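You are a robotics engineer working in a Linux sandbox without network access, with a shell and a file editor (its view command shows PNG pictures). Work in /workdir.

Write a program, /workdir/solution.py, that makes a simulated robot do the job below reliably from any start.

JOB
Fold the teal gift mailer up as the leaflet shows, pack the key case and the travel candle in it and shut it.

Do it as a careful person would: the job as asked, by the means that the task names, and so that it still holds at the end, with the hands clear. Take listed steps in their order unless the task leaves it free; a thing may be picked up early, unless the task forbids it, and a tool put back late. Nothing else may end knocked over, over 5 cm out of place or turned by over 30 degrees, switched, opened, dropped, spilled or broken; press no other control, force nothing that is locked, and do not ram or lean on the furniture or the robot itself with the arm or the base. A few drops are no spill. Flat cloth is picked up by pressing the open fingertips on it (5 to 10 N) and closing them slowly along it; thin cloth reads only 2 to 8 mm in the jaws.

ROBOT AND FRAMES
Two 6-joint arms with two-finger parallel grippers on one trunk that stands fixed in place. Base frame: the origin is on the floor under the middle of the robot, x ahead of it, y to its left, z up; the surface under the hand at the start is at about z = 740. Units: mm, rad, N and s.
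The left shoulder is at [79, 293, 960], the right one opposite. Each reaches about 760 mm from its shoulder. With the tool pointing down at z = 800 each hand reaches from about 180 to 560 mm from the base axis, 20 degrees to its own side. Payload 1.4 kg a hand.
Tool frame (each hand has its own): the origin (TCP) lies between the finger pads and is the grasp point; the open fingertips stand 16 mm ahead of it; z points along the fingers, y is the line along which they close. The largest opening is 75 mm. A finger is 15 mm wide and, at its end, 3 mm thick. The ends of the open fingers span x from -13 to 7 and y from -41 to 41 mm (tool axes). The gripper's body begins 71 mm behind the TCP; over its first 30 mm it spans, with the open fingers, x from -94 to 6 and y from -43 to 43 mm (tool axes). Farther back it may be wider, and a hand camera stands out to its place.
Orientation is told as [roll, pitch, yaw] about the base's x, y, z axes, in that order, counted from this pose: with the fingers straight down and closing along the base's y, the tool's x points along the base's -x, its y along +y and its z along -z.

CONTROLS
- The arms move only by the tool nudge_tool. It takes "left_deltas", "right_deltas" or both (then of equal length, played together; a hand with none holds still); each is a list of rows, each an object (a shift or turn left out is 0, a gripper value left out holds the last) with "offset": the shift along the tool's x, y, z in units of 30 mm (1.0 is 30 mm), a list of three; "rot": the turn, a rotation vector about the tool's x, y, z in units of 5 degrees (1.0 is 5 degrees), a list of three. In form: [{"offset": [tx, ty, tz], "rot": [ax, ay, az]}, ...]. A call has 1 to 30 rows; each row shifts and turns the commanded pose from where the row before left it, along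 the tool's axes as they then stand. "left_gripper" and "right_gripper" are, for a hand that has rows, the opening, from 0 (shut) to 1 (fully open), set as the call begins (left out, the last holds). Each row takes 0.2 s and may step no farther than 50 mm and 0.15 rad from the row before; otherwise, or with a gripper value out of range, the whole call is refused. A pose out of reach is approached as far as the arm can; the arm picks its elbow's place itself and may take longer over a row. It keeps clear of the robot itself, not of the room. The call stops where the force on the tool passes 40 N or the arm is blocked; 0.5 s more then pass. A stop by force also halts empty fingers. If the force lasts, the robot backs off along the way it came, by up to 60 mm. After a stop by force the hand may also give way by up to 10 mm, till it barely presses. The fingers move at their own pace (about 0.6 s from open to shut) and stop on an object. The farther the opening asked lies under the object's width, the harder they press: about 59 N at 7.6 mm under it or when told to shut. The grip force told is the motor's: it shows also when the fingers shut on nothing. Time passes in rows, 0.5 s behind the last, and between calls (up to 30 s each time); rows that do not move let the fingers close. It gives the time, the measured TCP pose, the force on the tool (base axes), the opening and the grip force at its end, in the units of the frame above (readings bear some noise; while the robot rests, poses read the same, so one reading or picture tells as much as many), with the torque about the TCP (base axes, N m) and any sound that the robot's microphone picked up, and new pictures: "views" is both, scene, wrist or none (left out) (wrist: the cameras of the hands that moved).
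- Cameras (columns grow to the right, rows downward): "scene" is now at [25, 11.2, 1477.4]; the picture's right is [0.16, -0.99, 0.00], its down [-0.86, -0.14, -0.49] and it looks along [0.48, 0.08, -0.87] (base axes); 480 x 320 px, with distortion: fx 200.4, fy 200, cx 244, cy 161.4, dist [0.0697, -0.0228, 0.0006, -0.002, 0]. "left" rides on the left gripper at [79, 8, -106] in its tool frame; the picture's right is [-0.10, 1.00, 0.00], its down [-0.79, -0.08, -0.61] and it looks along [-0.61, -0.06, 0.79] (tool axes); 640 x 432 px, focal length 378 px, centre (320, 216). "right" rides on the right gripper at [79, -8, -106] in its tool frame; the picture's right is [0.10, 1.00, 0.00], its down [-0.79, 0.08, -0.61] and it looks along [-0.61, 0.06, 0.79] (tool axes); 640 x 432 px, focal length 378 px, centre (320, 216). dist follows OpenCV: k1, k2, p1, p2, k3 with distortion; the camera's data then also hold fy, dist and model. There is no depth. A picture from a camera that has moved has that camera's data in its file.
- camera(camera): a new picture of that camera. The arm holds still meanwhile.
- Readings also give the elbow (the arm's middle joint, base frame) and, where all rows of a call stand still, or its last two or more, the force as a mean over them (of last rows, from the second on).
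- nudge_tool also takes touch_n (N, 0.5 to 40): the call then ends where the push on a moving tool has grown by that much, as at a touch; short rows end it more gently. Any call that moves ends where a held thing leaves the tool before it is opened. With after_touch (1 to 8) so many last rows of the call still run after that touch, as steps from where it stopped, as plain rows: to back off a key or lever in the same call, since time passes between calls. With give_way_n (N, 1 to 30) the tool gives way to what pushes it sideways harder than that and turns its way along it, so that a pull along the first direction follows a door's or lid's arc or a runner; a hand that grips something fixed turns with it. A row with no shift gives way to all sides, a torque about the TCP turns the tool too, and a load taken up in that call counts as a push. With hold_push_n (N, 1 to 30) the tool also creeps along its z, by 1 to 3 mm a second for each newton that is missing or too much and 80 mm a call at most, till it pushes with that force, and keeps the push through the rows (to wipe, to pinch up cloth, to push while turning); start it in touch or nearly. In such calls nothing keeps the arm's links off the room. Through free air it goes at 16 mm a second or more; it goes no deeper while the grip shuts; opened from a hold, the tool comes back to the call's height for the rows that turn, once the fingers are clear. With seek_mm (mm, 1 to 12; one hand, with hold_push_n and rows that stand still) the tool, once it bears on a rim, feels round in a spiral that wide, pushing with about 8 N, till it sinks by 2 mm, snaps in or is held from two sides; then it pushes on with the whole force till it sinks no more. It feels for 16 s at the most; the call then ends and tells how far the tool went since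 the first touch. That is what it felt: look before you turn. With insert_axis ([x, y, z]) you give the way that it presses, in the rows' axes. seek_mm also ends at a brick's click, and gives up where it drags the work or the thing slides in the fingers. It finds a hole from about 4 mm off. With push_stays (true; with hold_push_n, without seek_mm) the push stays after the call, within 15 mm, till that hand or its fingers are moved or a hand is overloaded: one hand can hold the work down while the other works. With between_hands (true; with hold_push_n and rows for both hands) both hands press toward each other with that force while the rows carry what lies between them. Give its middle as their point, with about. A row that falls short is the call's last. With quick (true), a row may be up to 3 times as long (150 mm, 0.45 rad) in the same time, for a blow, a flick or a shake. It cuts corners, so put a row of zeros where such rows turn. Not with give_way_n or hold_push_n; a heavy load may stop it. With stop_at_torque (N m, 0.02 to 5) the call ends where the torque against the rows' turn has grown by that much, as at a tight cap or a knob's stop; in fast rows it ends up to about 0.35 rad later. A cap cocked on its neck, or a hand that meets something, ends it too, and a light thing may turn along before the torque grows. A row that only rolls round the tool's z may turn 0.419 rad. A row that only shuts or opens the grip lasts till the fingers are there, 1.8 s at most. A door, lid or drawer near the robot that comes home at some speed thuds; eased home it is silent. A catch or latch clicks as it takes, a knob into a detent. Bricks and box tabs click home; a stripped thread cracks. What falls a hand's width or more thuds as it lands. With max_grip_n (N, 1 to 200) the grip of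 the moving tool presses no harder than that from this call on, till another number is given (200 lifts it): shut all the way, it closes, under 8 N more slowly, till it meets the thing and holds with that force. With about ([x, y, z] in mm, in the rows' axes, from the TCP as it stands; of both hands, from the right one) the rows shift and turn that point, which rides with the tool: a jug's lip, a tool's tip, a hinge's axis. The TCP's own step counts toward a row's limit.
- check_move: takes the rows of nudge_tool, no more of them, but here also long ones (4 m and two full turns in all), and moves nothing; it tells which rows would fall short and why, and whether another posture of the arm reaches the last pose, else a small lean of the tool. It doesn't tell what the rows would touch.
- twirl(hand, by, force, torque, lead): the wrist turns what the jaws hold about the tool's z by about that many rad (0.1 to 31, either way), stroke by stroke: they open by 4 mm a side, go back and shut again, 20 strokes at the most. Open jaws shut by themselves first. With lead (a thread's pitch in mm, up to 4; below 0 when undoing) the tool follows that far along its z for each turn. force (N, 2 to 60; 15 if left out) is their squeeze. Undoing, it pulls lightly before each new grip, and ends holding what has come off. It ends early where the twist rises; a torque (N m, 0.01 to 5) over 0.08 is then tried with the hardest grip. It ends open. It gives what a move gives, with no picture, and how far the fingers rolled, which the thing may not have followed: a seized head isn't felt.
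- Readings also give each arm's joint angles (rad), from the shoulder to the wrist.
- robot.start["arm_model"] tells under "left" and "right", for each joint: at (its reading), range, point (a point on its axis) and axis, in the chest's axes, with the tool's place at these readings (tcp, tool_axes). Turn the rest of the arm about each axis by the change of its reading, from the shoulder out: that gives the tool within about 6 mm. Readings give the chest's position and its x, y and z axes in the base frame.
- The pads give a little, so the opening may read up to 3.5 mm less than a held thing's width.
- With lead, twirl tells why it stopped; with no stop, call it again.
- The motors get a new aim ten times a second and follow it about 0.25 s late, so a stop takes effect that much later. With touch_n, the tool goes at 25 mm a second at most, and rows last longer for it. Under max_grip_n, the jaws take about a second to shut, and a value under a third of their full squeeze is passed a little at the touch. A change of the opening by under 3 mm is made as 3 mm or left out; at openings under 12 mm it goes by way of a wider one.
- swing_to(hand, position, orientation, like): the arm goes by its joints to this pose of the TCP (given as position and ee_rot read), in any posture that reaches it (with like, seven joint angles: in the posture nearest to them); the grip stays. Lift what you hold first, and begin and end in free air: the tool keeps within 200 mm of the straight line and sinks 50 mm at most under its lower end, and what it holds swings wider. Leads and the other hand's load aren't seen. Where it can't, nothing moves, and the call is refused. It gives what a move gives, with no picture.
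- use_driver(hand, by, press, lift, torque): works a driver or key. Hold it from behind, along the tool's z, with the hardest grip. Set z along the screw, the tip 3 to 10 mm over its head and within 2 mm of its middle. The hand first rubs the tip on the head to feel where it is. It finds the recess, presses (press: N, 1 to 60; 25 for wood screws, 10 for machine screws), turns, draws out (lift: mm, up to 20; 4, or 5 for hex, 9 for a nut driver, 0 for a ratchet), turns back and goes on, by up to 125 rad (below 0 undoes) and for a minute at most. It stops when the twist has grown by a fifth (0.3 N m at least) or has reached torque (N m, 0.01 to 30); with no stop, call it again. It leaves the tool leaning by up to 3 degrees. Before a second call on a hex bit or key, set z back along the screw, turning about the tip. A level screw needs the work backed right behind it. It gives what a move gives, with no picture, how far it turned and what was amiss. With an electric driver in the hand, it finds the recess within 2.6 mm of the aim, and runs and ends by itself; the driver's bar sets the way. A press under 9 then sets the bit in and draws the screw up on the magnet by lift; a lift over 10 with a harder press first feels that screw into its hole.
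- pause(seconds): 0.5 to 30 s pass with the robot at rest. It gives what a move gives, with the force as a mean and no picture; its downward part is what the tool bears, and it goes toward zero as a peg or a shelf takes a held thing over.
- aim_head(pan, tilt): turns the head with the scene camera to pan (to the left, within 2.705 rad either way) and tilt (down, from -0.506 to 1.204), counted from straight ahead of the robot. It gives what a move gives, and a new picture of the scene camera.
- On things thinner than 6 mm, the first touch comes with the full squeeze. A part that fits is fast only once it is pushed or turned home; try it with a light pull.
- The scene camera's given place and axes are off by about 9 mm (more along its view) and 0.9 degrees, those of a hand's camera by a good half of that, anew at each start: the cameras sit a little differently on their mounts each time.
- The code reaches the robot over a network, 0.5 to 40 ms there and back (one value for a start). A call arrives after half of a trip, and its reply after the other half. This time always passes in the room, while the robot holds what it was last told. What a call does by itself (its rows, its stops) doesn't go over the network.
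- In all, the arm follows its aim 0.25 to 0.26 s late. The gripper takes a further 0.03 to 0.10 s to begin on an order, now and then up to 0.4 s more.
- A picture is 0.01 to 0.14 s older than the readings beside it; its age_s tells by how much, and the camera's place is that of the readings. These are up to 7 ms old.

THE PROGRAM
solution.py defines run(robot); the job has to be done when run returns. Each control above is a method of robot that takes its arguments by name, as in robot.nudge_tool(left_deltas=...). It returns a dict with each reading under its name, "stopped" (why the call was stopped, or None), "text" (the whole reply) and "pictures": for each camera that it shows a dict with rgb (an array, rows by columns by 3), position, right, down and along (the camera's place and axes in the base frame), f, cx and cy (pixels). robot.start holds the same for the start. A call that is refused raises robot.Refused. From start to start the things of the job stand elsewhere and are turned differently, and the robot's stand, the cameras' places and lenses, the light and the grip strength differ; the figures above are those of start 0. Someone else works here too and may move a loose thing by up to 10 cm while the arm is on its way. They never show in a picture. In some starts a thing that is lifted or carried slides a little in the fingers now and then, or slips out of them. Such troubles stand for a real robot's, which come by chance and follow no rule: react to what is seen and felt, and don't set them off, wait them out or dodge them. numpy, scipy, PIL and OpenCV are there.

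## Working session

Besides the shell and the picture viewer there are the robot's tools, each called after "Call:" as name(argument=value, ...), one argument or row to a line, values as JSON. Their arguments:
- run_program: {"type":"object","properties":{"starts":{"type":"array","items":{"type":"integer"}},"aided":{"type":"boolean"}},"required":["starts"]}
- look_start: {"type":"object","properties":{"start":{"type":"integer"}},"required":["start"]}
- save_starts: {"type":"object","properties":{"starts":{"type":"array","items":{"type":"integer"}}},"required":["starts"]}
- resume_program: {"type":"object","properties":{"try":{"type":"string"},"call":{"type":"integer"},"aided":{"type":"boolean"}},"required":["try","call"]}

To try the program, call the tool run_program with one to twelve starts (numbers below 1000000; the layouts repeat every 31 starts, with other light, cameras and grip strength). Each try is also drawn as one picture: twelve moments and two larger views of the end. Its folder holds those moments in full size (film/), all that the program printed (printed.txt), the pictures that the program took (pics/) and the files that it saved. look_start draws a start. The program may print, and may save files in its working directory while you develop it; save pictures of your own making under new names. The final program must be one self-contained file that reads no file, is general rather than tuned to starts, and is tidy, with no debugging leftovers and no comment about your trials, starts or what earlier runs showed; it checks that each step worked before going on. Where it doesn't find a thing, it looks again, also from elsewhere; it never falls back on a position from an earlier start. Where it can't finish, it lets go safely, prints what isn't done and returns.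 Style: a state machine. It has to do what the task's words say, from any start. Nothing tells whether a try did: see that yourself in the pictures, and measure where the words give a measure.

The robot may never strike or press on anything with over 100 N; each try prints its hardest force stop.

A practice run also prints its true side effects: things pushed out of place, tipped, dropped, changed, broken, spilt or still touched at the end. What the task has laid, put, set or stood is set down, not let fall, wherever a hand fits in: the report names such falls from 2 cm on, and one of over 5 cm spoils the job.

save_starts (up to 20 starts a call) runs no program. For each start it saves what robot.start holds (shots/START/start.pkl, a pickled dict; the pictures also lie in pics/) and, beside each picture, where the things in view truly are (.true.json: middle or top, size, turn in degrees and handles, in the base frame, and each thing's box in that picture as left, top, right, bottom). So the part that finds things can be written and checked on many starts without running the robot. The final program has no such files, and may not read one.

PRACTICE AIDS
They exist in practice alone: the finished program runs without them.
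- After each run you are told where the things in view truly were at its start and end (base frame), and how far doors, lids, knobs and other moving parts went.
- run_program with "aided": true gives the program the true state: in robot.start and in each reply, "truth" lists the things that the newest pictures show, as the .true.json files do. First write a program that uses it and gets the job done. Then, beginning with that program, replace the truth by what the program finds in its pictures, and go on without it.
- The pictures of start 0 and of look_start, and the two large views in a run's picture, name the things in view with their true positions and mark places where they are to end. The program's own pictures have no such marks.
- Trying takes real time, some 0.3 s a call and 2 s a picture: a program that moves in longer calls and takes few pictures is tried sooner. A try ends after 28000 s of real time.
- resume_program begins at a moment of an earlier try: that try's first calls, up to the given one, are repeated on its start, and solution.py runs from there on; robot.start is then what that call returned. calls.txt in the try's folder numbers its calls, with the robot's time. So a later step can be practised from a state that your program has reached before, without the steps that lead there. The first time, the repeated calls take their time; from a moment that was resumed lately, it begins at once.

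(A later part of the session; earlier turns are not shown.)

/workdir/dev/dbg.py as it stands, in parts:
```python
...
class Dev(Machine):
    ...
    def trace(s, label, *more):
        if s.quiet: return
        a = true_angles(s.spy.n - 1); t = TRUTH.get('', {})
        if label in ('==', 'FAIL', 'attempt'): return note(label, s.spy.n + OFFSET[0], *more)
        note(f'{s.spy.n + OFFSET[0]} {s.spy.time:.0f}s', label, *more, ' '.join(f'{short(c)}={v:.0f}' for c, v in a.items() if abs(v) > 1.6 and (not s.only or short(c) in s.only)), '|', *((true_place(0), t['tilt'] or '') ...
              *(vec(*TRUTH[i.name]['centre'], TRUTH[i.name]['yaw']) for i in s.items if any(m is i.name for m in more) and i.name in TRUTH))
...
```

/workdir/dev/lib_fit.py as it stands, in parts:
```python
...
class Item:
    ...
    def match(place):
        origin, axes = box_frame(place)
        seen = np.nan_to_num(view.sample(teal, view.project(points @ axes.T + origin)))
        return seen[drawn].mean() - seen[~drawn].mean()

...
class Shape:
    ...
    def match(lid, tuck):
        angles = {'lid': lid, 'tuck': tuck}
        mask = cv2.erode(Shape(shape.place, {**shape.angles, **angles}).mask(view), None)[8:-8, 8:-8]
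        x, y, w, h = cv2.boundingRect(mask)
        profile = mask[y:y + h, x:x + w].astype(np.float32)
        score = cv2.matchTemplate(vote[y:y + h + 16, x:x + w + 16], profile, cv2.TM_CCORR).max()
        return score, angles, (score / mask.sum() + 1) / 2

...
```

View /workdir/runs/093_start34/film.png

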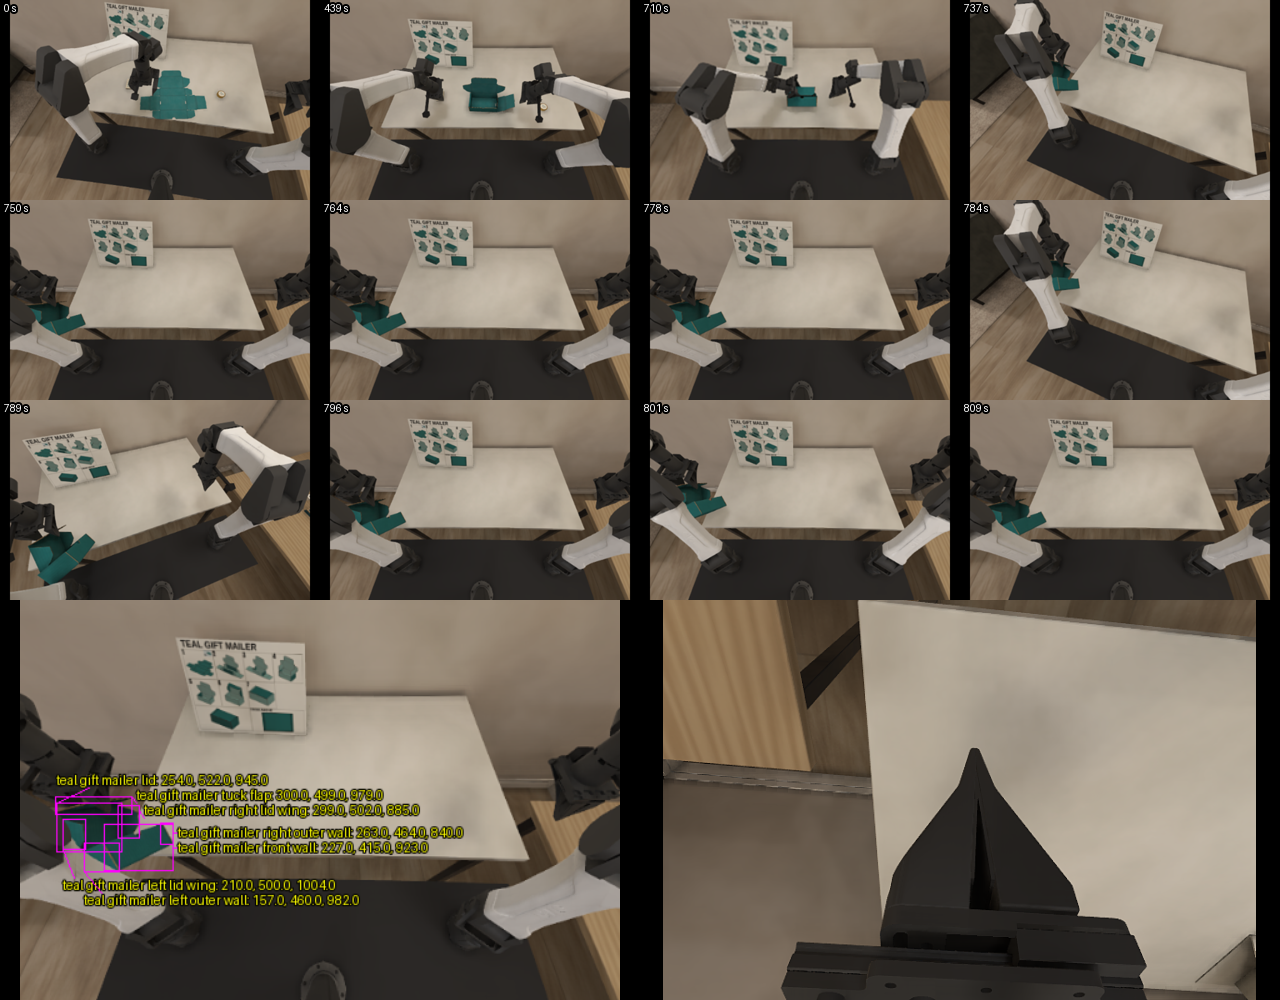

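```bash
cd /workdir && cat > /tmp/u1.py <<'E'
import glob,re,numpy as np
for d in sorted(glob.glob('/workdir/runs/08[379]_start*/trace.txt')+glob.glob('/workdir/runs/093_start*/trace.txt')):
    T=open(d).read().split('\n'); i=[k for k,t in enumerate(T) if re.match(r'== \d+ shut',t)]
    if not i: continue
    g=lambda t,n:int((re.search(rf' {n}=(-?\d+)',t) or [0,0])[1])
    sv=[t for t in T[:i[0]] if 'side view' in t][-1]; est=re.search(r"'lid': (-?\d+), 'tuck': (\d+)",sv)
    line=f"{d[14:25]} est {est[1]:>2}/{est[2]} true {g(sv,'li')}/{g(sv,'tu')} |"
    for t in T[i[0]+2:i[0]+7]:
        m=re.search(r'\[([^\]]*)\]',t)
        if not m: break
        p=np.array(m[1].split(),float); li,tu=g(t,'li'),g(t,'tu')
        cr=np.array([51.5-99.9*np.sin(np.radians(li)),60.2+99.9*np.cos(np.radians(li))]); v=p[[0,2]]-cr; a=np.radians(90+li+tu)
        line+=f" {li:>2}/{tu:<3}"+(f"r{v@[np.cos(a),np.sin(a)]:.0f},{v@[np.sin(a),-np.cos(a)]:<+3.0f}" if ' down ' in t else '')
    print(line)
E
python3 /tmp/u1.py
```

```text
083_start35 est  0/56 true 0/57 |  0/58 r37,+4   4/65 r35,+3   7/85 r32,+2   8/103r33,+1  10/117
083_start36 est  3/56 true 0/55 |  2/58 r43,+6   6/75 r39,+3   7/96 r42,+3   9/109r44,+2  15/121
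083_start37 est  3/56 true 0/56 |  2/58 r42,+3   6/75 r39,+2   7/97 r46,+2   9/111r46,+3  14/123
083_start38 est  3/56 true 0/54 |  0/56 r41,+1   5/67 r36,+3   7/86 r37,+2   8/103r40,+2  13/114
083_start41 est  3/56 true 0/56 |  0/56 r46,+2   5/70 r39,+2   6/90 r43,+2   7/106r46,+1  13/118
083_start44 est  3/56 true 0/56 |  3/60 r38,+6   6/74 r37,+3   8/95 r40,+2  11/109r40,+1  16/119
083_start46 est  3/56 true 0/54 |  2/60 r40,+4   5/70 r41,+3   7/91 r41,+3   8/103r45,+2  15/112
083_start47 est  3/56 true 0/56 |  0/56 r44,+3   5/69 r37,+3   7/88 r40,+2   8/106r44,+2  14/118
083_start49 est  3/56 true 0/54 |  2/56 r42,+4   5/69 r39,+3   7/86 r40,+2   8/103r43,+2  14/114
083_start54 est  6/48 true 0/52 |  2/57 r45,+3   6/75 r42,+3   7/95 r46,+2   8/110r50,+2  16/122
083_start60 est  3/56 true 0/54 |  3/60 r42,+4   6/74 r41,+3   8/94 r43,+4   8/108r49,+2  17/120
087_start32 est  3/56 true 0/56 |  0/57 r45,+1   6/70 r37,+3   7/91 r41,+2   8/108r45,+1  15/118
087_start39 est  0/56 true 0/56 |  0/56 r41,+4   6/69 r31,+1   8/91 r36,+1  11/106r35,+1  15/117
087_start45 est  3/56 true 0/55 |  2/58 r43,+3   5/70 r41,+2   6/92 r45,+2   8/106r47,+2  15/116
087_start50 est  3/56 true 0/56 |  2/57 r44,+4   6/72 r38,+2   8/94 r41,+3   9/108r43,+2  15/119
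087_start51 est  6/48 true 0/53 |  0/55 r50,+1   6/73 r42,+3   7/92 r45,+2   8/109r48,+3  15/119
087_start58 est  3/56 true 0/57 |  2/58 r45,+5   6/74 r40,+2   7/95 r47,+2  10/107r47,+1  18/119
087_start61 est  3/56 true 0/56 |  2/59 r41,+3   5/70 r39,+2   7/90 r40,+2   7/106r47,+1  15/116
087_start66 est  3/56 true 0/55 |  0/57 r46,+1   5/72 r42,+2   6/93 r47,+1   8/107r49,+2  17/118
087_start68 est  0/64 true 0/58 |  3/64 r35,+3   7/73 r32,+2   9/94 r37,+3  12/108r38,+2  17/119
087_start72 est  3/56 true 0/54 |  2/59 r43,+4   6/73 r38,+3   8/93 r43,+3   8/108r49,+2  18/119
087_start79 est  3/56 true 0/56 |  2/58 r42,+5   6/74 r38,+3   7/95 r43,+3   8/108r45,+2  15/119
087_start91 est  3/56 true 0/54 |  2/58 r43,+3   6/72 r39,+2   7/93 r44,+2  10/108r44,+3  17/119
089_start31 est  3/56 true 0/56 |  2/58 r42,+3   6/72 r38,+2   7/92 r45,+2   8/107r49,+1  17/117
089_start33 est  3/56 true 0/55 |  2/59 r41,+3   6/73 r37,+2   8/94 r41,+3   9/108r46,+2  13/124
089_start34 est  3/56 true 0/54 |  3/58 r39,+3   6/70 r39,+2   8/91 r42,+1   9/105r46,+1  17/115
089_start39 est  0/56 true 0/54 |  0/54 r40,+2   5/67 r34,+2   8/86 r34,+2   9/103r36,+2  14/116
089_start42 est  3/56 true 0/56 |  2/57 r42,+4   6/70 r37,+2   7/91 r41,+2   9/107r44,+1  13/121
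089_start58 est  3/56 true 0/56 |  2/58 r44,+3   6/72 r41,+2   8/95 r46,+2  10/107r48,+1  19/120
089_start61 est  3/56 true 0/53 |  3/60 r42,+3   6/70 r40,+2   8/92 r44,+2   9/107r48,+1  18/118
089_start66 est  3/56 true 0/55 |  2/59 r42,+3   6/73 r39,+2   6/97 r48,+2   9/110r48,+2  16/122
089_start67 est  3/56 true 0/54 |  2/57 r43,+5   6/70 r36,+3   7/88 r42,+2   8/106r45,+3  14/117
089_start69 est  3/56 true 0/55 |  2/58 r43,+4   5/72 r41,+1   6/93 r48,+1   8/106r50,+0  17/116
089_start72 est  3/56 true 0/55 |  0/56 r46,+2   5/70 r39,+3   8/90 r37,+3   9/106r41,+3  13/122
093_start34 est  3/56 true 0/56 |  0/63 r50,+2   0/62 r48,-15  0/72 r47,-16 -2/86 r50,-19  5/92 
093_start41 est  3/56 true 0/55 |  2/57 r40,+4   6/71 r37,+3   7/92 r42,+3   8/107r44,+3  14/119
093_start42 est  3/56 true 0/56 |  2/58 r41,+5   5/70 r39,+3   7/90 r41,+2   8/106r45,+2  14/117
093_start48 est  3/56 true 0/54 |  2/56 r40,+3   6/70 r38,+3   8/89 r39,+2   8/106r45,+2  14/118
093_start63 est  3/56 true 0/56 |  2/58 r44,+4   5/70 r41,+2   6/92 r45,+2   8/107r48,+2  15/119
093_start66 est  3/56 true 0/56 |  0/57 r44,+1   6/72 r38,+3   7/94 r45,+3   9/108r46,+2  15/121
093_start78 est  3/56 true 0/56 |  0/56 r46,+1   6/71 r37,+3   7/92 r41,+3   8/105r44,+2  14/117
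093_start81 est  3/56 true 0/55 |  2/60 r44,+3   5/72 r41,+2   7/91 r42,+2   8/108r47,+2  16/118
093_start85 est  3/56 true 0/55 |  2/58 r42,+3   5/70 r41,+2   7/90 r43,+1   8/106r48,+1  15/118
093_start98 est  3/56 true 0/54 |  3/60 r41,+4   6/75 r38,+3   7/95 r44,+2  10/109r44,+2  16/120
```

```bash
cd /workdir && ls && ls dev && wc -l dev/lib_*.py && ls runs | tail -30 && cat runs/093_start70/trace.txt | tail -60
```

```text
__pycache__
dev
dev_076
dev_082
dev_083
dev_084
dev_089
dev_ctx7_backup
pics
runs
shots
solution.py
solution_084.py
start0
v
dbg.py
dry.py
ends.py
errs.pkl
extra.py
lay.py
leaf.pkl
leaf.py
leaf2.pkl
leafpose.py
lib_arm.py
lib_fit.py
lib_geom.py
lib_job.py
lib_open.py
lib_run.py
lib_see.py
mk.sh
old
report.py
show.py
sweep.py
tidy.py
x.py
y.py
zoom.py
   325 dev/lib_arm.py
   215 dev/lib_fit.py
   187 dev/lib_geom.py
   507 dev/lib_job.py
   349 dev/lib_open.py
   228 dev/lib_run.py
   169 dev/lib_see.py
  1980 total
088_start69
088_start72
088_start85
089_start31
089_start33
089_start34
089_start39
089_start42
089_start58
089_start61
089_start66
089_start67
089_start69
089_start72
089_start85
090_start85
091_start34
092_start34
093_start34
093_start41
093_start42
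093_start48
093_start63
093_start66
093_start70
093_start71
093_start78
093_start81
093_start85
093_start98
242 514s roll 11 [-7.5 74.9 25.8] 17.20 fr=88 oL=90 tL=93 iL=87 beL=89 oR=90 tR=71 iR=102 feR=90 beR=90 | [422.1  -8.5 -91.3] 
243 515s roll 14 [-7.8 77.  24.3] 17.20 fr=88 oL=90 tL=93 iL=87 beL=89 oR=90 tR=69 iR=107 feR=90 beR=90 | [422.1  -8.5 -91.3] 
244 516s roll 17 [-8.3 78.8 22.5] 17.20 fr=88 oL=90 tL=93 iL=87 beL=89 oR=90 tR=76 iR=104 feR=90 beR=90 | [422.1  -8.5 -91.3] 
   SOUND 245 heard: click
245 518s roll 20 [-7.9 79.5 21.7] 18.00 fr=88 oL=90 tL=93 iL=87 beL=89 oR=90 tR=80 iR=100 feR=90 beR=90 | [422.1  -8.5 -91.3] 
246 520s out oL=90 tL=93 iL=87 beL=89 oR=90 tR=80 iR=99 feR=89 beR=90 | [421.   -8.3 -92. ] 
247 521s open oL=90 tL=93 iL=87 beL=89 oR=90 tR=80 iR=99 feR=89 beR=90 | [421.   -8.3 -92. ] 
248 523s away fr=89 ba=90 oR=90 tR=80 iR=99 feR=89 beR=90 | [421.   -8.5 -91.9] 
250 526s fit [418.7  -4.8 -91.8] 0.92 89 89 oL=90 tL=93 iL=87 feL=89 beL=89 oR=90 tR=80 iR=99 feR=89 beR=90 | [421.   -8.3 -92. ] 
253 532s pressed 8 [-14.2  85.1  59.5] fr=89 ba=90 tL=93 oR=90 tR=90 iR=90 feR=89 beR=89 | [421.   -8.5 -91.9] 
254 534s pressed 15 [-14.8  84.9  57.9] fr=89 ba=90 tL=93 oR=90 tR=94 iR=86 feR=89 beR=89 | [421.   -8.5 -91.9] 
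255 535s pressed 21 [-15.5  84.5  56.7] fr=89 ba=90 tL=93 oR=90 tR=94 iR=86 feR=89 beR=89 | [421.   -8.5 -91.9] 
258 540s fit [418.8  -5.  -91.7] 0.91 89 89 oL=90 tL=93 iL=87 feL=89 beL=89 oR=90 tR=94 iR=86 feR=89 beR=89 | [421.   -8.3 -92. ] 
260 543s fit [418.9  -5.  -91.6] 0.93 88  | [421.  -8. -92.] 
== 260 pack
261 543s filled 0  | [421.  -8. -92.] 
262 543s item travel candle [ 386.4 -498.     0. ] 0.82  | [421.  -8. -92.]  [ 387. -501.  749.  107.]
265 546s close look travel candle right 0.00 35 [ 386.7 -496.5    0. ] 0.75 oR=90 tR=94 iR=86 feR=89 beR=89 | [421.   -8.4 -92. ]  [ 387. -501.  749.  107.]
270 550s last look travel candle [ 390.  -496.2    0. ] 0.66 oR=90 tR=94 iR=86 feR=89 beR=89 | [421.   -8.4 -92. ]  [ 387. -501.  749.  107.]
272 554s gripped [ 390.  -495.1  746.9] 47.60 oR=90 tR=94 iR=86 feR=89 beR=89 | [421.   -8.4 -92. ] 
275 557s fit [419.   -5.4 -91.5] 0.93 fr=89 ba=90 tL=93 iL=87 oR=90 tR=94 iR=86 feR=89 beR=89 | [421.2  -8.5 -91.9] 
279 562s over box [ 3.2 29.2 99.6] fr=89 ba=90 tL=93 iL=87 oR=90 tR=94 iR=86 feR=89 beR=89 | [421.2  -8.5 -91.9] 
280 563s low [ 2.6 28.3 32.1] fr=89 ba=90 oL=90 tL=93 iL=87 oR=90 tR=94 iR=86 feR=89 beR=89 | [421.2  -8.4 -91.9] 
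281 565s down [ 1.4 29.9  7.7] 47.60 fr=89 ba=90 oL=90 tL=93 iL=87 beL=89 oR=90 tR=94 iR=86 feR=89 beR=89 | [421.2  -8.4 -91.9] 
283 569s packed fr=89 ba=90 tL=93 iL=87 oR=90 tR=94 iR=86 feR=89 beR=89 | [420.7  -8.7 -91.8] 
285 572s fit [418.4  -5.9 -91.2] 0.90  | [421.  -9. -92.] 
== 285 pack
286 572s filled 1904  | [421.  -9. -92.] 
287 572s item key case [399.9 381.    0. ] 0.85  | [421.  -9. -92.]  [402. 376. 748. 180.]
290 574s close look key case left 0.00 35 [402.6 379.5   1.5] 0.83 fr=89 ba=90 tL=93 iL=87 | [420.7  -8.7 -91.8]  [402. 376. 748. 180.]
295 579s last look key case [406.2 379.5   1.5] 0.75 fr=89 ba=90 tL=93 iL=87 | [420.7  -8.7 -91.8]  [402. 376. 748. 180.]
297 583s gripped [399.3 379.2 747.6] 43.20 fr=89 ba=90 tL=93 iL=87 | [420.7  -8.7 -91.8] 
300 585s fit [418.4  -5.9 -91.2] 0.89 fr=89 ba=90 tL=93 iL=87 oR=90 tR=94 iR=86 | [420.7  -8.7 -91.8] 
304 590s over box [  3.3  26.6 101. ] fr=89 ba=90 tL=93 iL=87 oR=90 tR=94 iR=86 | [420.7  -8.7 -91.8] 
306 593s low [ 2.9 27.4 31.5] fr=89 ba=90 tL=93 iL=87 oR=90 tR=94 iR=86 | [420.7  -8.7 -91.8] 
307 595s down [ 1.6 29.2  8.1] 43.20 fr=89 ba=90 tL=93 iL=87 oR=90 tR=94 iR=86 | [420.7  -8.7 -91.8] 
309 599s packed fr=89 ba=90 tL=93 iL=87 oR=90 tR=94 iR=86 | [420.7  -8.7 -91.8] 
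311 602s fit [418.4  -5.9 -91.2] 0.89  | [421.  -9. -92.] 
== 311 pack
312 602s filled 5212  | [421.  -9. -92.] 
== 312 left_wing
315 608s wall held [-19.4  86.7  44.8] 8.80 fr=89 ba=90 oL=90 tL=93 iL=87 oR=90 tR=94 iR=86 | [421.2  -5.6 -90.7] 
316 608s fit [418.6  -1.6 -90.7] 0.91 fr=89 ba=90 oL=90 tL=93 iL=87 | [421.3  -5.5 -90.6] 
324 626s free fr=89 ba=89 oL=90 tL=93 iL=87 wL=96 | [420.8  -5.5 -90.6] 
329 632s fit [418.7  -1.4 -90.1] 0.94 30 fr=89 ba=89 tL=93 iL=87 wL=96 tR=93 iR=86 | [421.3  -5.  -90. ] 
FAIL 329 a wing of the lid is not folded
== 335 left_wing
336 643s fit [418.6  -1.5 -90.1] 0.94 30  | [421.  -5. -90.] 
339 650s wall held [-19.3  85.4  43. ] 8.80 fr=89 ba=89 tL=93 iL=87 wL=96 tR=94 iR=87 | [421.7  -3.  -90. ] 
340 650s fit [419.1   1.2 -90.3] 0.90 fr=89 ba=89 oL=90 tL=93 iL=87 wL=96 | [421.7  -3.  -90.1] 
348 669s free fr=90 ba=89 oL=90 tL=93 iL=87 wL=101 | [421.7  -3.  -90.1] 
353 675s fit [419.6  -0.1 -89.6] 0.93 -22 fr=90 ba=89 tL=93 iL=87 wL=101 oR=90 tR=93 iR=86 | [422.3  -3.2 -90.1] 
FAIL 353 a wing of the lid is not folded
== 359 left_wing
360 685s fit [419.9  -0.2 -89.6] 0.92 28  | [422.  -3. -90.] 
363 692s wall held [-17.9  83.   45.5] 8.80 fr=90 ba=89 tL=93 iL=87 wL=101 oR=90 tR=93 iR=88 | [421.7  -3.  -89.9] 
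364 692s fit [419.3   1.6 -90. ] 0.88 fr=90 ba=89 tL=93 iL=87 wL=101 | [421.7  -3.  -90. ] 
372 710s free fr=90 ba=89 tL=93 iL=87 wL=103 | [422.3  -3.  -90. ] 
377 716s fit [419.3   0.1 -89.7] 0.90 28 fr=90 oL=90 tL=93 iL=87 wL=103 oR=90 tR=92 iR=87 | [422.1  -3.  -90. ] 
FAIL 377 a wing of the lid is not folded
```

```bash
cd /workdir && cat dev/lib_job.py
```

```text
# ---------------------------------------------------------------- folding and packing

WING_OVER = 172     # folded card springs back, so wings and ears are folded well past their places
EAR_OVER = 143
BEAK = 38           # the opening with which the fingers span lid and tuck flap


def crease_moment(angle, length):
    """About what it takes to fold a fresh crease this far, in N mm."""
    return length * np.interp(angle, (0, 20, 40, 90, 135), (0, 1.3, 1.7, 1.2, 0.9))


def tangent(angle, size):
    """A push along a rising fold's way, as (u, w, z)."""
    return (0, *polar(size, angle + 90))


def lid_faces(lid, tuck):
    """Where two fingertips lie on the outer faces of lid and tuck flap, as (u, z)."""
    crease = vec(51.5, 60.2) + polar(99.9, 90 + lid)
    on_tuck = polar(np.interp(tuck, (108, 124), (40, 43)), 90 + lid + tuck) + polar(1.3, lid + tuck)
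    return crease - polar(24, 90 + lid) + polar(1.3, lid), crease + on_tuck


class Job(Layout):
    """The moves that fold the mailer, pack it and shut it."""

    # ------------------------------------------------------------ looking and common moves

    def fit_box(self, view, loose):
        """Fits the mailer's place and the angles of the loose creases to a picture. False if it doesn't fit."""
        shape = Shape(self.place, self.angles)
        for search in (True, True) if loose else (False, True, True):
            shape = coarse_fit(view, shape, loose) if search else shape
            fitted, quality = fine_fit(view, shape, loose)
            self.trace('fit', fitted.place, quality, *('%.0f' % fitted.angles[name] for name in loose))
            if quality > 0.68:
                self.place = fitted.place
                self.angles.update({name: fitted.angles[name] for name in loose})
                return True
        return False

    def look_over(self, *loose):
        """Looks at the mailer while no hand holds it."""
        expect(any(self.fit_box(view, loose) for view in self.viewpoints()), 'the mailer is not to be made out')
        if 'lid' in loose:
            self.play(self.right.path(75).over(self.site(self.right).goal(-55, 270, 135, -76, 50), 150))
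            angles, share = lid_from_side(self.body.look(self.right), Shape(self.place, self.angles))
            self.trace('side view', angles, share)
            expect(share > 0.7, 'the mailer is not to be made out from the side')
            self.angles.update(angles)

    def confirm(self, within=8):
        """Looks whether the mailer still lies where the hands expect it."""
        before = self.place
        expect(self.fit_box(self.body.look(), ()) and apart(before, self.place) < within, 'the mailer has moved')

    def site(self, arm):
        """The arm's frame at the middle of the floor, square to the mailer."""
        return Site(arm, self.place, wrap(self.place[2], 90))

    def lid_arm(self):
        """The arm on the lid's side while the lid points sideways."""
        return self.left if abs(wrap(self.place[2])) < 90 else self.right

    def on_panel(self, site, name, x, y, off=0.0, angles=()):
        """A point off a panel's outer face and the way into that face, both in the site's frame.
        x (counted to the panel's own side) and y tell where it lies in the flat blank."""
        (origin, axes), (R, t) = box_frame(self.place), panel_frames({**self.angles, **dict(angles)})[name]
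        point = R @ vec(x * (name[1] if isinstance(name, tuple) else 1), y, -off) + t
        return site.of(origin + axes @ point), axes @ R[:, 2] @ site.axes

    def press(self, path, u, w, *turned, clear=12, force=20):
        """Adds to the path: comes down on the card from above and holds it."""
        site = self.site(path.arm)
        return path.to(site.goal(u, w, clear, *turned)).to(site.goal(u, w, 3, *turned), step=6).push((0, 0, -force))

    def lift_off(self, arm, height=12):
        return arm.path().push(NO_PUSH).shift((0, 0, height), step=12)

    def hold_floor(self, holder):
        """Holds the mailer down by its floor, after a last look at where it lies."""
        site = self.site(holder)
        self.play(holder.path(0).over(site.goal(-8, 24, 80, 0, 24, 10), 95))
        self.confirm()
        self.play(self.press(holder.path(), -8, 24, 0, 24, 10, force=14))

    def stand_by(self, arm, height=110):
        """The path that takes a hand up and out to its own side."""
        return arm.path().push(NO_PUSH).over(self.site(arm).goal(-50, 220, 130, 0, 20, 10), height)

    def hands_off(self):
        self.play(*(self.stand_by(arm) for arm in self.arms))
        for arm in self.arms:
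            self.attempt(self.body.renew_aim, arm)

    def over_edge(self, path, u, edge, opening):
        """Adds to the path: brings the outer finger just beyond the flat card's edge."""
        high, low = (self.site(path.arm).goal(u, edge + 5, z, -14, 0, 12, (-6.7, opening / 2)) for z in (25, 5))
        return path.to(high).to(low, step=10)

    def get_under(self, arm, u, edge, opening, push):
        """Brings the outer finger under the flat card's edge. One corner of the fingertip pushes on the edge
        and lifts it by friction; the hand then rocks about that corner till the other one is underneath."""
        site, corner = self.site(arm), (-6.7, opening / 2)
        self.body.settle(arm)
        path = arm.path().to(site.goal(u, edge + 4, 0.5, -14, 0, 12, corner, (0, 0, -2)), step=2)
        path.to(site.goal(u, edge, 0.5, -14, 0, 12, corner, (0, -4, -3)), step=1).push(site.axes @ (0, -push, -3)).wait(2)
        for inward, z, yaw, lean, roll, share in ((0, 10, -14, 0, 12, 1), (0.6, 14, -14, 22, 14, 1),
                                                  (1.4, 16, 8, 22, 30, 0.7), (10, 16, 0, 15, 40, 0.2)):
            path.to(site.goal(u, edge - inward, z, yaw, lean, roll, corner, (0, -push * share, 0)), step=2.5, turn_step=3)
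        self.play(path)
        self.trace('under', site.tip(corner))

    # ------------------------------------------------------------ front wall, back wall and ears

    def raise_front(self):
        """Sweeps the front wall up and over. The other hand holds the blank, first far from the crease, then on the floor."""
        holder = self.lid_arm()
        arm = self.other(holder)
        site, u, flat = self.site(arm), -42, self.angles['front'] < 20
        opening = 22 if flat else 0

        def on_wall(angle, push=0.0):
            w, z = polar(np.interp(angle, (60, 90, 110, 130), (46, 43, 43, 46)), angle) + (51.5, 1.3)
            return site.goal(u, w, z, 0, 15, 42, (0, opening / 2), tangent(angle, push))

        def sweep(angles, stiff_from):
            pushes = crease_moment(angles, 170) / 43 * np.clip((angles - stiff_from) / 40 + 1, 0, 1)
            return arm.path().to(*map(on_wall, angles, pushes), step=9)

        if flat:
            self.play(self.press(holder.path(0), u, 135, 0, 14, 10, force=25), self.over_edge(arm.path(opening), u, 110, opening))
            self.get_under(arm, u, 110, opening, 8)
            self.play(self.press(self.lift_off(holder, 17), u, -8, 0, 14, 25, clear=20), arm.path().to(on_wall(8), step=3))
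            self.trace('held')
            self.play(sweep(np.linspace(14, 78, 9), 0).to(on_wall(55), on_wall(28), step=12))
            self.trace('half')
            self.play(self.press(self.lift_off(holder, 8), u, 33, 0, 14, 25))
        else:
            self.play(self.press(holder.path(0), u, 33, 0, 14, 25), arm.path(0).to(site.goal(u, 135, 9, 0, 15, 42), on_wall(14)))
        self.play(sweep(np.linspace(38, 142, 14), max(70, self.angles['front'] + 50)).to(on_wall(144, 5.5)))
        self.angles['front'] = 83
        self.trace('over', site.tip((0, opening / 2)))
        self.body.pause(20)
        self.play(arm.path().to(*(on_wall(a) for a in np.linspace(135, 65, 8)), step=9).shift(site.axes @ (0, 15, 40)))
        self.trace('free')

    def raise_back(self):
        """Sweeps the back wall up and over, with the lid as a lever. The other hand holds the floor, then a side flap."""
        arm = self.lid_arm()
        holder = self.other(arm)
        site, hold, u, opening = self.site(arm), self.site(holder), -30, 40
        self.play(self.lift_off(arm, 30).to(site.goal(u, 262, 30, -14, 0, 12)), holder.path(0).shift((0, 0, 50)))
        self.play(self.press(holder.path().to(hold.goal(u - 15, -4, 88, 0, 32, 8)), u, -6, 0, 26, 5),
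                  self.over_edge(arm.path(opening), u, 262.4, opening))
        self.get_under(arm, u, 262.4, opening, 6)

        def on_lid(angle, push=0.0):
            yaw, lean = (np.interp(angle, (80, 140), ends) for ends in ((0, -33), (10, 18)))
            return site.goal(u, *(polar(192, angle) + (51.5, 1.3)), yaw, lean, 45, (0, opening / 2), tangent(angle, push))

        self.play(arm.path().to(on_lid(4), step=4).to(*(on_lid(a, 1.0) for a in np.linspace(8, 70, 12)), step=24)
                  .to(*(on_lid(a) for a in np.linspace(60, 25, 6)), step=30))
        self.trace('up')
        to_flap = self.lift_off(holder).to(hold.goal(u - 30, -6, 68, 0, 26, 5), hold.goal(-120, 0, 70, -45, 20, 0),
                                           hold.goal(-150, 15, 60, -90, 20, -22))
        self.play(self.press(to_flap, -150, 15, -90, 20, -25))
        self.trace('held')
        self.play(arm.path().to(*(on_lid(a, 1.0) for a in np.linspace(32, 146, 19)), step=24))
        self.angles['back'] = 81
        self.trace('over', site.tip((0, opening / 2)))
        self.body.pause(20)
        self.play(arm.path().to(*(on_lid(a) for a in np.linspace(138, 72, 11)), step=24).shift(site.axes @ (0, 10, 50)))
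        self.trace('free')

    def face_front(self):
        """Takes the front wall between the fingers and turns the mailer till that wall faces the robot."""
        arm = self.lid_arm()
        holder = self.other(arm)
        site, hold = self.site(arm), self.site(holder)
        self.play(self.lift_off(holder, 25).to(hold.goal(-170, 60, 110, -60, 14, 0), Site(holder).goal(300, 330, 100, -20)))
        self.play(arm.path(40).to(site.goal(-50, 60, 245, 0, 35, 45), site.goal(-50, -58, 210, 0, 35, 30))
                  .to(site.goal(-30, -58, 80, 0, 25)).to(site.goal(-30, -57, 28, 0, 25), step=14))
        self.play(arm.path(0).to(site.goal(-30, -51.5, 28, 0, 25), step=1.5).wait(4), max_grip_n=20)
        self.trace('pinched', arm.width)
        expect(arm.width > 1, 'the front wall is not between the fingers')
        way = self.turning_way[np.argmin([apart(self.place, place) for place in self.turning_way]):]
        self.play(arm.path().to(*(Site(arm, place, place[2] - 180).goal(-30, -51.5, 30, 0, 25) for place in way), step=15))
        self.place = vec(*FRONT_ON, -90)
        self.play(arm.path(40).wait(2).shift((0, 0, 70), step=18), max_grip_n=200)
        self.trace('turned')

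    def ear_point(self, wall, angle, radius=38.0, height=10.0, off=4.0):
        """A point off the outer face of the ear at this angle, as (u, w, z)."""
        s = 1 if wall == 'back' else -1
        along, across = polar(1, self.angles[wall]), polar(1, self.angles[wall] + 90)
        out, inward = polar(radius, angle) + polar(off, angle - 90)
        u, z = (51.5, 1.3) + along * height + across * inward
        return s * u, 85 + out, z

    def fold_ear(self, arm, wall):
        """Sweeps this wall's ear in with the shut fingertips; the stages tell lean and roll at each angle of the ear."""
        site = self.site(arm)
        stages = np.array({'front': ((-18, 30, 30), (0, 30, 30), (45, 25, 30), (90, 20, 35), (EAR_OVER, 18, 38)),
                           'back': ((-18, 29, 41), (0, 29, 41), (45, 29, 43), (90, 35, 38), (EAR_OVER, 37, 35))}[wall], float)

        def on_ear(angle, push=0.0):
            lean, roll = (np.interp(angle, stages[:, 0], column) for column in stages[:, 1:].T)
            point = vec(*self.ear_point(wall, angle))
            return site.goal(*point, 0, lean, roll, push=push * unit(self.ear_point(wall, angle + 1) - point))

        start = on_ear(-18)
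        self.play(arm.path(0).over((start[0] + site.axes @ (0, 45, 25), *start[1:]), 70).to(start, step=18)
                  .to(*(on_ear(a, crease_moment(a, 53) / 38) for a in np.linspace(-9, EAR_OVER, 16)), step=9))
        self.trace(wall + ' ear over', site.tip())
        self.body.pause(5)
        self.angles[wall + ' ear', -arm.side] = 86
        self.play(arm.path().to(*map(on_ear, np.linspace(EAR_OVER - 12, 60, 6)), step=12).shift(site.axes @ (0, 45, 30)))
        self.trace('free')

    # ------------------------------------------------------------ side walls

    def hold_lid(self, holder):
        """Pinches the lid's edge from the side and stands the back wall upright with it."""
        site, lean = self.site(holder), 62

        def on_lid(angle, out=0.0, push=0.0):
            u, z = polar(103, angle) + (51.5, 1.3)
            return site.goal(u, 67 + out, z, -90 + 0.12 * out, lean, 90 - angle, push=(0, 0, -push))

        now = self.angles['back']
        self.play(holder.path(60).over(on_lid(now, 100), 100).to(on_lid(now), step=24))
        self.body.settle(holder, within=1.5)
        self.trace('round lid', site.tip(), site.of(holder.goal[0] + TIP * holder.goal[1][:, 2]))
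        self.play(holder.path(0).wait(5), max_grip_n=35)
        self.trace('pinched', holder.width)
        expect(holder.width > 1, 'the lid is not between the fingers')
        self.play(holder.path().to(on_lid(91), step=6).to(on_lid(91, 0, 6)))
        self.angles['back'] = 91
        self.trace('lid held', site.tip())

    def nudge_front(self, arm):
        """Pushes the front wall upright, so that its ears leave room for the wall top."""
        site = self.site(arm)
        self.play(arm.path(0).over(site.goal(-90, 50, 48, 0, 25, 10), 110)
                  .to(site.goal(-60, 50, 48, 0, 25, 10), step=6).wait(2))
        self.trace('nudged', site.tip())
        self.play(arm.path().to(site.goal(-76, 50, 48, 0, 25, 10), step=4).shift((-10, 0, 60)))
        self.angles['front'] = 82
        self.trace('free')

    def on_flap(self, arm, angle, finger, push=0.0, radius=106):
        """The goal with one finger under the side flap (outer wall, top and inner wall as one) at this angle."""
        return self.site(arm).goal(-26, *(polar(radius, angle) + (88.2, 1.3)), 0, 25, 38, (0, finger), tangent(angle, push))

    def raise_side(self, arm):
        """Creases a side flap, so that it stays half raised."""
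        site, opening = self.site(arm), 40
        self.play(self.over_edge(arm.path(opening), -26, 210.4, opening))
        self.get_under(arm, -26, 210.4, opening, 6)
        self.play(arm.path().to(self.on_flap(arm, 6, opening / 2), step=4)
                  .to(*(self.on_flap(arm, a, opening / 2, 1.2) for a in np.linspace(12, 80, 10)), step=18))
        self.trace('upright')
        self.play(arm.path().to(*(self.on_flap(arm, a, opening / 2) for a in np.linspace(68, 32, 4)), step=24)
                  .shift(site.axes @ (0, 15, 35)))
        self.angles['outer', -arm.side] = 37
        self.trace('let go')

    def roll_side(self, arm):
        """The inner finger stands the flap up and rolls its end over into the box, till the outer finger backs the wall."""
        site, opening = self.site(arm), 60
        inner = -opening / 2 - 2.5

        def rolling(angle):
            radius, roll = (np.interp(angle, (90, 180), ends) for ends in ((46, 38), (38, 0)))
            return site.goal(-11, *(polar(radius, angle) + (83, 61)), 0, 30, roll, (0, -opening / 2 - 1), tangent(angle, 3.5))

        self.play(arm.path(opening).over(self.on_flap(arm, 20, inner, 0, 145), 125).to(self.on_flap(arm, 24, inner), step=15))
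        self.angles['outer', -arm.side] = 90
        self.play(arm.path().to(*(self.on_flap(arm, a, inner, 1.2) for a in np.linspace(32, 90, 8)), step=16))
        self.trace('upright')
        for angles in (np.linspace(100, 135, 5), np.linspace(145, 180, 5)):
            self.play(arm.path().to(*map(rolling, angles), step=8))
            self.trace('rolled', site.tip((0, -opening / 2)))
        self.angles.update({('top', -arm.side): 90, ('inner', -arm.side): 30})
        self.play(arm.path().to(site.goal(-11, 105, 48, 0, 30, 0, (0, opening / 2), (0, 0, -3)), step=5))
        self.trace('down', site.tip((0, -opening / 2)))

    def roll_side_again(self, arm):
        """Takes a side that was rolled before, whether it stands or has sprung open, and turns its inner wall into the box."""
        site, rest = self.site(arm), min(self.angles['outer', -arm.side], 50)

        def behind(angle, opening=75, roll=32.0, push=0.0, radius=47):
            w, z = polar(radius, angle) + polar(1.5, angle - 90) + (88.2, 1.3)
            return site.goal(-11, w, z, 0, 30, roll, (0, opening / 2), tangent(angle, push))

        self.play(arm.path(75).over(behind(rest - 20, radius=58), 125).to(behind(rest - 20))
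                  .to(*(behind(a, push=2.5) for a in np.linspace(rest, 90, 6)), step=8))
        self.trace('upright again', site.tip((0, 37.5)))
        self.play(arm.path(50).to(behind(90, 50, push=2)).wait(2))
        self.trace('narrowed', site.tip((0, 25)))
        self.play(arm.path().to(behind(90, 50, 0), turn_step=4))
        self.trace('down', site.tip((0, -25)))

    def seat_tab(self, arm):
        """Draws the inner wall against the outer one, stroking it down so that its tab drops into the slot.
        A stroke that is stopped may pull the tab out again; False if the strokes do not go through."""
        site = self.site(arm)

        def astride(opening, z, roll=0.0, clear=0.0, push=0.0):
            w = 89.5 + clear + (60 - z) * np.tan(np.radians(roll))
            return site.goal(-10, w, z, 0, 30, -roll, (0, opening / 2), (0, 0, -push))

        def strokes(*last):
            self.play(arm.path(17).to(astride(17, 25, 0, 1.5, -1), step=4).wait(1))
            for roll, push in ((7, -1), (11, 3), (14, 6), (17, 8), *last):
                if self.body.clicks == clicks:
                    self.play(arm.path().to(astride(17, 25, roll, 0, push), turn_step=1.2))
                    self.trace('roll', roll, site.tip((0, -8.5)), arm.width)

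        for opening, z, push in ((48, 38, 2), (42, 27, 2), (32, 23, 0)):
            self.play(arm.path(opening).to(astride(opening, z, 0, 1.5, push), step=4).wait(1))
            self.trace('closing', site.tip((0, -opening / 2)), arm.width)
        clicks = self.body.clicks
        smooth = self.attempt(strokes, (20, 8), (12, 9), (19, 10)) or self.attempt(strokes, (12, 9))
        self.angles.update({('top', -arm.side): 80, ('inner', -arm.side): 99})
        self.play(arm.path(44).to(site.goal(-10, 85, 25, 0, 30, 0)).wait(2).shift((0, 0, 60), step=24))
        self.trace('out')
        return smooth

    def release_lid(self, holder):
        self.play(holder.path(50).push(NO_PUSH), max_grip_n=200)
        self.trace('open')
        self.play(holder.path().shift(self.site(holder).axes @ (0, 130, 10)))
        self.trace('away')

    def press_side(self, arm, stiff):
        """Presses the tab home, with the flat end of the fingers on the wall top; a stiff tab takes more force."""
        site = self.site(arm)
        self.play(arm.path(0).over(site.goal(-8, 83, 69, -90, -3, -12), 85))
        self.body.settle(arm, within=1.5)
        for force in (8, 15, 21, 26) if stiff else (8, 15, 21):
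            on_top = site.goal(-8, 83, 62, -90, -3, -12, push=(0, 0, -force))
            if not self.attempt(self.play, arm.path().to(on_top, step=3).wait(1)):
                break
            self.trace('pressed', force, site.tip())
        self.play(self.lift_off(arm, 20))

    # ------------------------------------------------------------ packing

    def put_in(self, arm, item, half):
        """Carries the item low over the table to the box's side, and sets it down in its left (1) or right (-1) half."""
        site = self.site(arm)

        def held(z, w=28 * half * arm.side, push=0.0):
            return site.goal(3.5 if z < 101 else -16, w, z, 0, PACKING_LEAN, push=(0, 0, -push))

        self.play(arm.path().over(held(CARRY_HEIGHT, 190), CARRY_HEIGHT))
        self.check_hold(arm, item)
        self.confirm()
        self.play(arm.path().to(held(108, 170), held(108), held(100), step=28))
        self.body.settle(arm, within=1.5)
        self.check_hold(arm, item)
        self.trace('over box', site.tip())
        self.play(arm.path().to(held(32), step=12))
        self.body.settle(arm, within=1.5, tries=2)
        self.trace('low', site.tip())
        self.play(arm.path().to(held(9, push=0.5), step=4))
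        self.trace('down', site.tip(), arm.width)
        self.check_hold(arm, item)
        if site.tip()[2] > 36:
            self.play(arm.path().to(held(100), step=12).to(held(108), held(108, 190)))
            raise Failure('the %s does not go down into the box' % item.name)
        self.let_go(arm, item.width + 6)
        self.play(arm.path().to(held(70), step=12).to(held(108), held(108, 150)))
        self.trace('packed')

    def filled_area(self):
        """How many square mm of something pale are to be seen in the box."""
        view, (origin, axes) = self.body.look(), box_frame(self.place)
        grid = plane_grid((0, 0), 72, 2.0, 20.0)[22:-13] @ axes.T + origin
        return 4 * np.sum((view.top_view(view.hue, grid) < 0.15) & (view.top_view(view.grey, grid) > 0.25))

    # ------------------------------------------------------------ the lid

    def hold_wall(self, holder, at):
        """Pinches the finished side wall, slides the box to this place by it and presses it on the table."""
        site = self.site(holder)
        self.play(holder.path(36).over(site.goal(-30, 85, 72, 0, 55, 0), 85).to(site.goal(-15, 85, 49, 0, 55, 0), step=14))
        self.play(holder.path(0).wait(3), max_grip_n=45)
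        expect(holder.width > 4, 'the side wall is not between the fingers')
        self.slide_box(holder, at, 15)
        self.trace('wall held', self.site(holder).tip(), holder.width)
        self.confirm(30)

    def slide_box(self, holder, to, push=0.0):
        self.place = vec(*to, -90)
        self.play(holder.path().push(NO_PUSH).to(self.site(holder).goal(-15, 85, 50, 0, 55, 0), step=14).push((0, 0, -push)))

    def release_wall(self, holder):
        self.play(holder.path().push(NO_PUSH))
        self.play(holder.path(36), max_grip_n=200)
        self.play(holder.path().shift(self.site(holder).axes @ (-30, 0, 40)))

    def fold_tuck(self, arm):
        """Pinches the tuck flap from the side and turns it about its crease."""
        site = self.site(arm)

        def on_tuck(lid, tuck, out=0.0, push=0.0):
            u, z = (51.5, 60.2) + polar(99.9, 90 + lid) + polar(34, 90 + lid + tuck)
            return site.goal(u, 52 + out, z, -90, np.interp(lid + tuck, (0, 80), (72, 86)), -lid - tuck, push=(push, 0, 0))

        now = np.clip(self.angles['lid'] + self.angles['tuck'], 0, 56)
        self.play(arm.path(40).over(on_tuck(0, now, 60), 170).to(on_tuck(0, now), step=20))
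        self.play(arm.path(0).wait(3), max_grip_n=45)
        self.trace('tuck held', site.tip(), arm.width)
        for part in np.array_split(np.linspace(now, 110, 16)[1:], 3):
            expect(arm.width > 1, 'the tuck flap is not between the fingers')
            turning = [on_tuck(-a / 11, a, 0, a / 85 + crease_moment(a, 144) / 100) for a in part]
            self.play(arm.path().to(*turning, turn_step=7.5))
            self.trace('tuck over', site.tip(), arm.width)
        self.body.pause(4)
        self.angles.update(lid=0, tuck=56)
        self.play(arm.path().to(*(on_tuck(-10 * (1 - t), 110 - 54 * t) for t in np.linspace(0, 1, 9))))
        self.play(arm.path(24), max_grip_n=200)
        self.play(arm.path().to(on_tuck(0, 56, 80)))
        self.trace('free')

    def fold_wing(self, arm):
        """Sweeps a wing flat against the lid, first with the flat of the fingers on its edge, then with their tips."""
        site, wing, rest = self.site(arm), ('wing', -arm.side), self.angles['lid']
        # wing, how far the lid gives, fingertips' place on the wing (out, up, off), yaw, lean, roll
        stages = np.array(((-25, 0, 28, 148, 10, -85, 58, 0), (0, 0, 28, 148, 10, -75, 58, 0), (25, 9, 28, 148, 10, -50, 58, 0),
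                           (55, 8, 30, 150, 9, -22, 58, 0), (90, 2, 36, 156, 4, -15, 58, 8), (130, -5, 36, 156, 4, -12, 60, 25),
                           (WING_OVER, -9, 36, 156, 4, -10, 62, 32)), float)

        def on_wing(angle, push=0.0):
            lid, out, up, off, *turned = (np.interp(angle, stages[:, 0], column) for column in stages[:, 1:].T)
            point, inward = self.on_panel(site, wing, 76.9 + out, up, off, {wing: angle, 'lid': rest + lid})
            return site.goal(*point, *turned, push=push * inward)

        start = on_wing(-25)
        self.play(arm.path(0).over((start[0] + site.axes @ (0, 50, 10), *start[1:]), 120).to(start, step=25))
        for angles in np.array_split(np.linspace(-12, WING_OVER, 20), 5):
            self.play(arm.path().to(*(on_wing(a, crease_moment(a, 90) / 42) for a in angles), step=9))
            self.angles[wing] = angles[-1]
        self.body.pause(2)
        self.angles[wing] = 93
        self.play(arm.path().to(*map(on_wing, np.linspace(WING_OVER - 14, 75, 7)), step=12).shift(site.axes @ (-30, 40, 20)))
        self.trace('free')

    def lid_goal(self, arm, point, across, roll, push=(0, 0)):
        """The goal with one fingertip at this (u, z) and the other one beside it, from the box's back to its front."""
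        lean = np.interp(roll, (-60, -25), (44, 55))
        return self.site(arm).goal(point[0], 10, point[1], -90, lean, roll, (6.5, across), (push[0], 0, push[1]))

    def tuck_in(self, arm):
        """One finger presses the tuck flap down. Both fingers then take lid and flap between them and draw the flap in
        behind the front wall, while the other hand backs the box."""
        holder = self.other(arm)
        hold = self.site(holder)

        def backing(lid):
            u, w = np.interp(lid, (24, 34), (61, 53.3)), np.interp(lid, (8, 34), (115, 18))
            return hold.goal(u, w, 38, -35, 14, 50, (6.5, 0))

        lid, tuck = self.angles['lid'], self.angles['tuck']
        over_tuck = self.lid_goal(arm, lid_faces(lid, tuck)[1] + polar(19, 45 + lid + tuck), -27, 18 - lid)
        beside = hold.goal(30, 180, 70, -15, 14, 35)
        self.play(arm.path(54).over(over_tuck, 205),
                  holder.path(0).over(beside, 70).to(backing(0), backing(min(lid, 24)), backing(lid)))
        self.body.settle(arm)
        self.trace('over tuck', self.site(arm).tip((6.5, -27)))
        for give, tuck, roll, push in ((0, tuck, 18, 0), (3, max(tuck, 75), 18, 1), (5, 92, 13, 2.5), (6, 108, 8, 3.5)):
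            on_tuck = self.lid_goal(arm, lid_faces(lid + give, tuck)[1], -27, roll - lid, polar(push, lid - 90))
            self.play(arm.path().to(on_tuck, step=5))
            self.angles.update(lid=lid + give, tuck=tuck)
            self.trace('down', lid + give, tuck, self.site(arm).tip((6.5, -27)), lid_faces(lid + give, tuck)[1])
        for lid in np.linspace(min(lid + 8, 56), 68, 7):
            a, b = lid_faces(lid, 123)
            roll, push = max(-60, np.degrees(np.arctan2(b[1] - a[1], a[0] - b[0]))), polar(3.5, lid - 90) - polar(1.8, lid)
            self.play(arm.path(BEAK).to(self.lid_goal(arm, a, BEAK / 2, roll, push), step=5, turn_step=4),
                      holder.path().to(backing(lid)))
            self.angles.update(lid=lid, tuck=123)
            self.trace('beak', lid, self.site(arm).tip((6.5, BEAK / 2)), a, arm.width, hold.tip((6.5, 0)))
        self.play(arm.path().to(self.lid_goal(arm, lid_faces(71, 0)[0], BEAK / 2, -20, (0, -3.5)), turn_step=5))
        self.angles.update(lid=70, tuck=103)
        self.trace('tuck let go', self.site(arm).tip((6.5, BEAK / 2)))
        self.play(holder.path().to(backing(24), backing(0), beside))

    def press_lid(self, arm):
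        """Presses the lid home and keeps it there while its crease sets."""
        def on_lid(lid, push):
            return self.lid_goal(arm, lid_faces(lid, 0)[0], BEAK / 2, np.interp(lid, (70, 85), (-20, 10)), (0, -push))

        if not arm.goal[2].any():
            self.play(arm.path(BEAK).over(on_lid(self.angles['lid'] - 10, 0), 120))
        closing = [on_lid(lid, 3.5) for lid in np.linspace(self.angles['lid'], 90, 4)[1:]]
        self.play(arm.path().to(*closing, on_lid(90, 8), step=4))
        self.angles.update(lid=90, tuck=89)
        self.trace('shut', self.site(arm).tip((6.5, BEAK / 2)))
        self.body.pause(10)
        self.trace('pressed', self.site(arm).tip((6.5, BEAK / 2)))
        self.play(self.lift_off(arm, 30))
```

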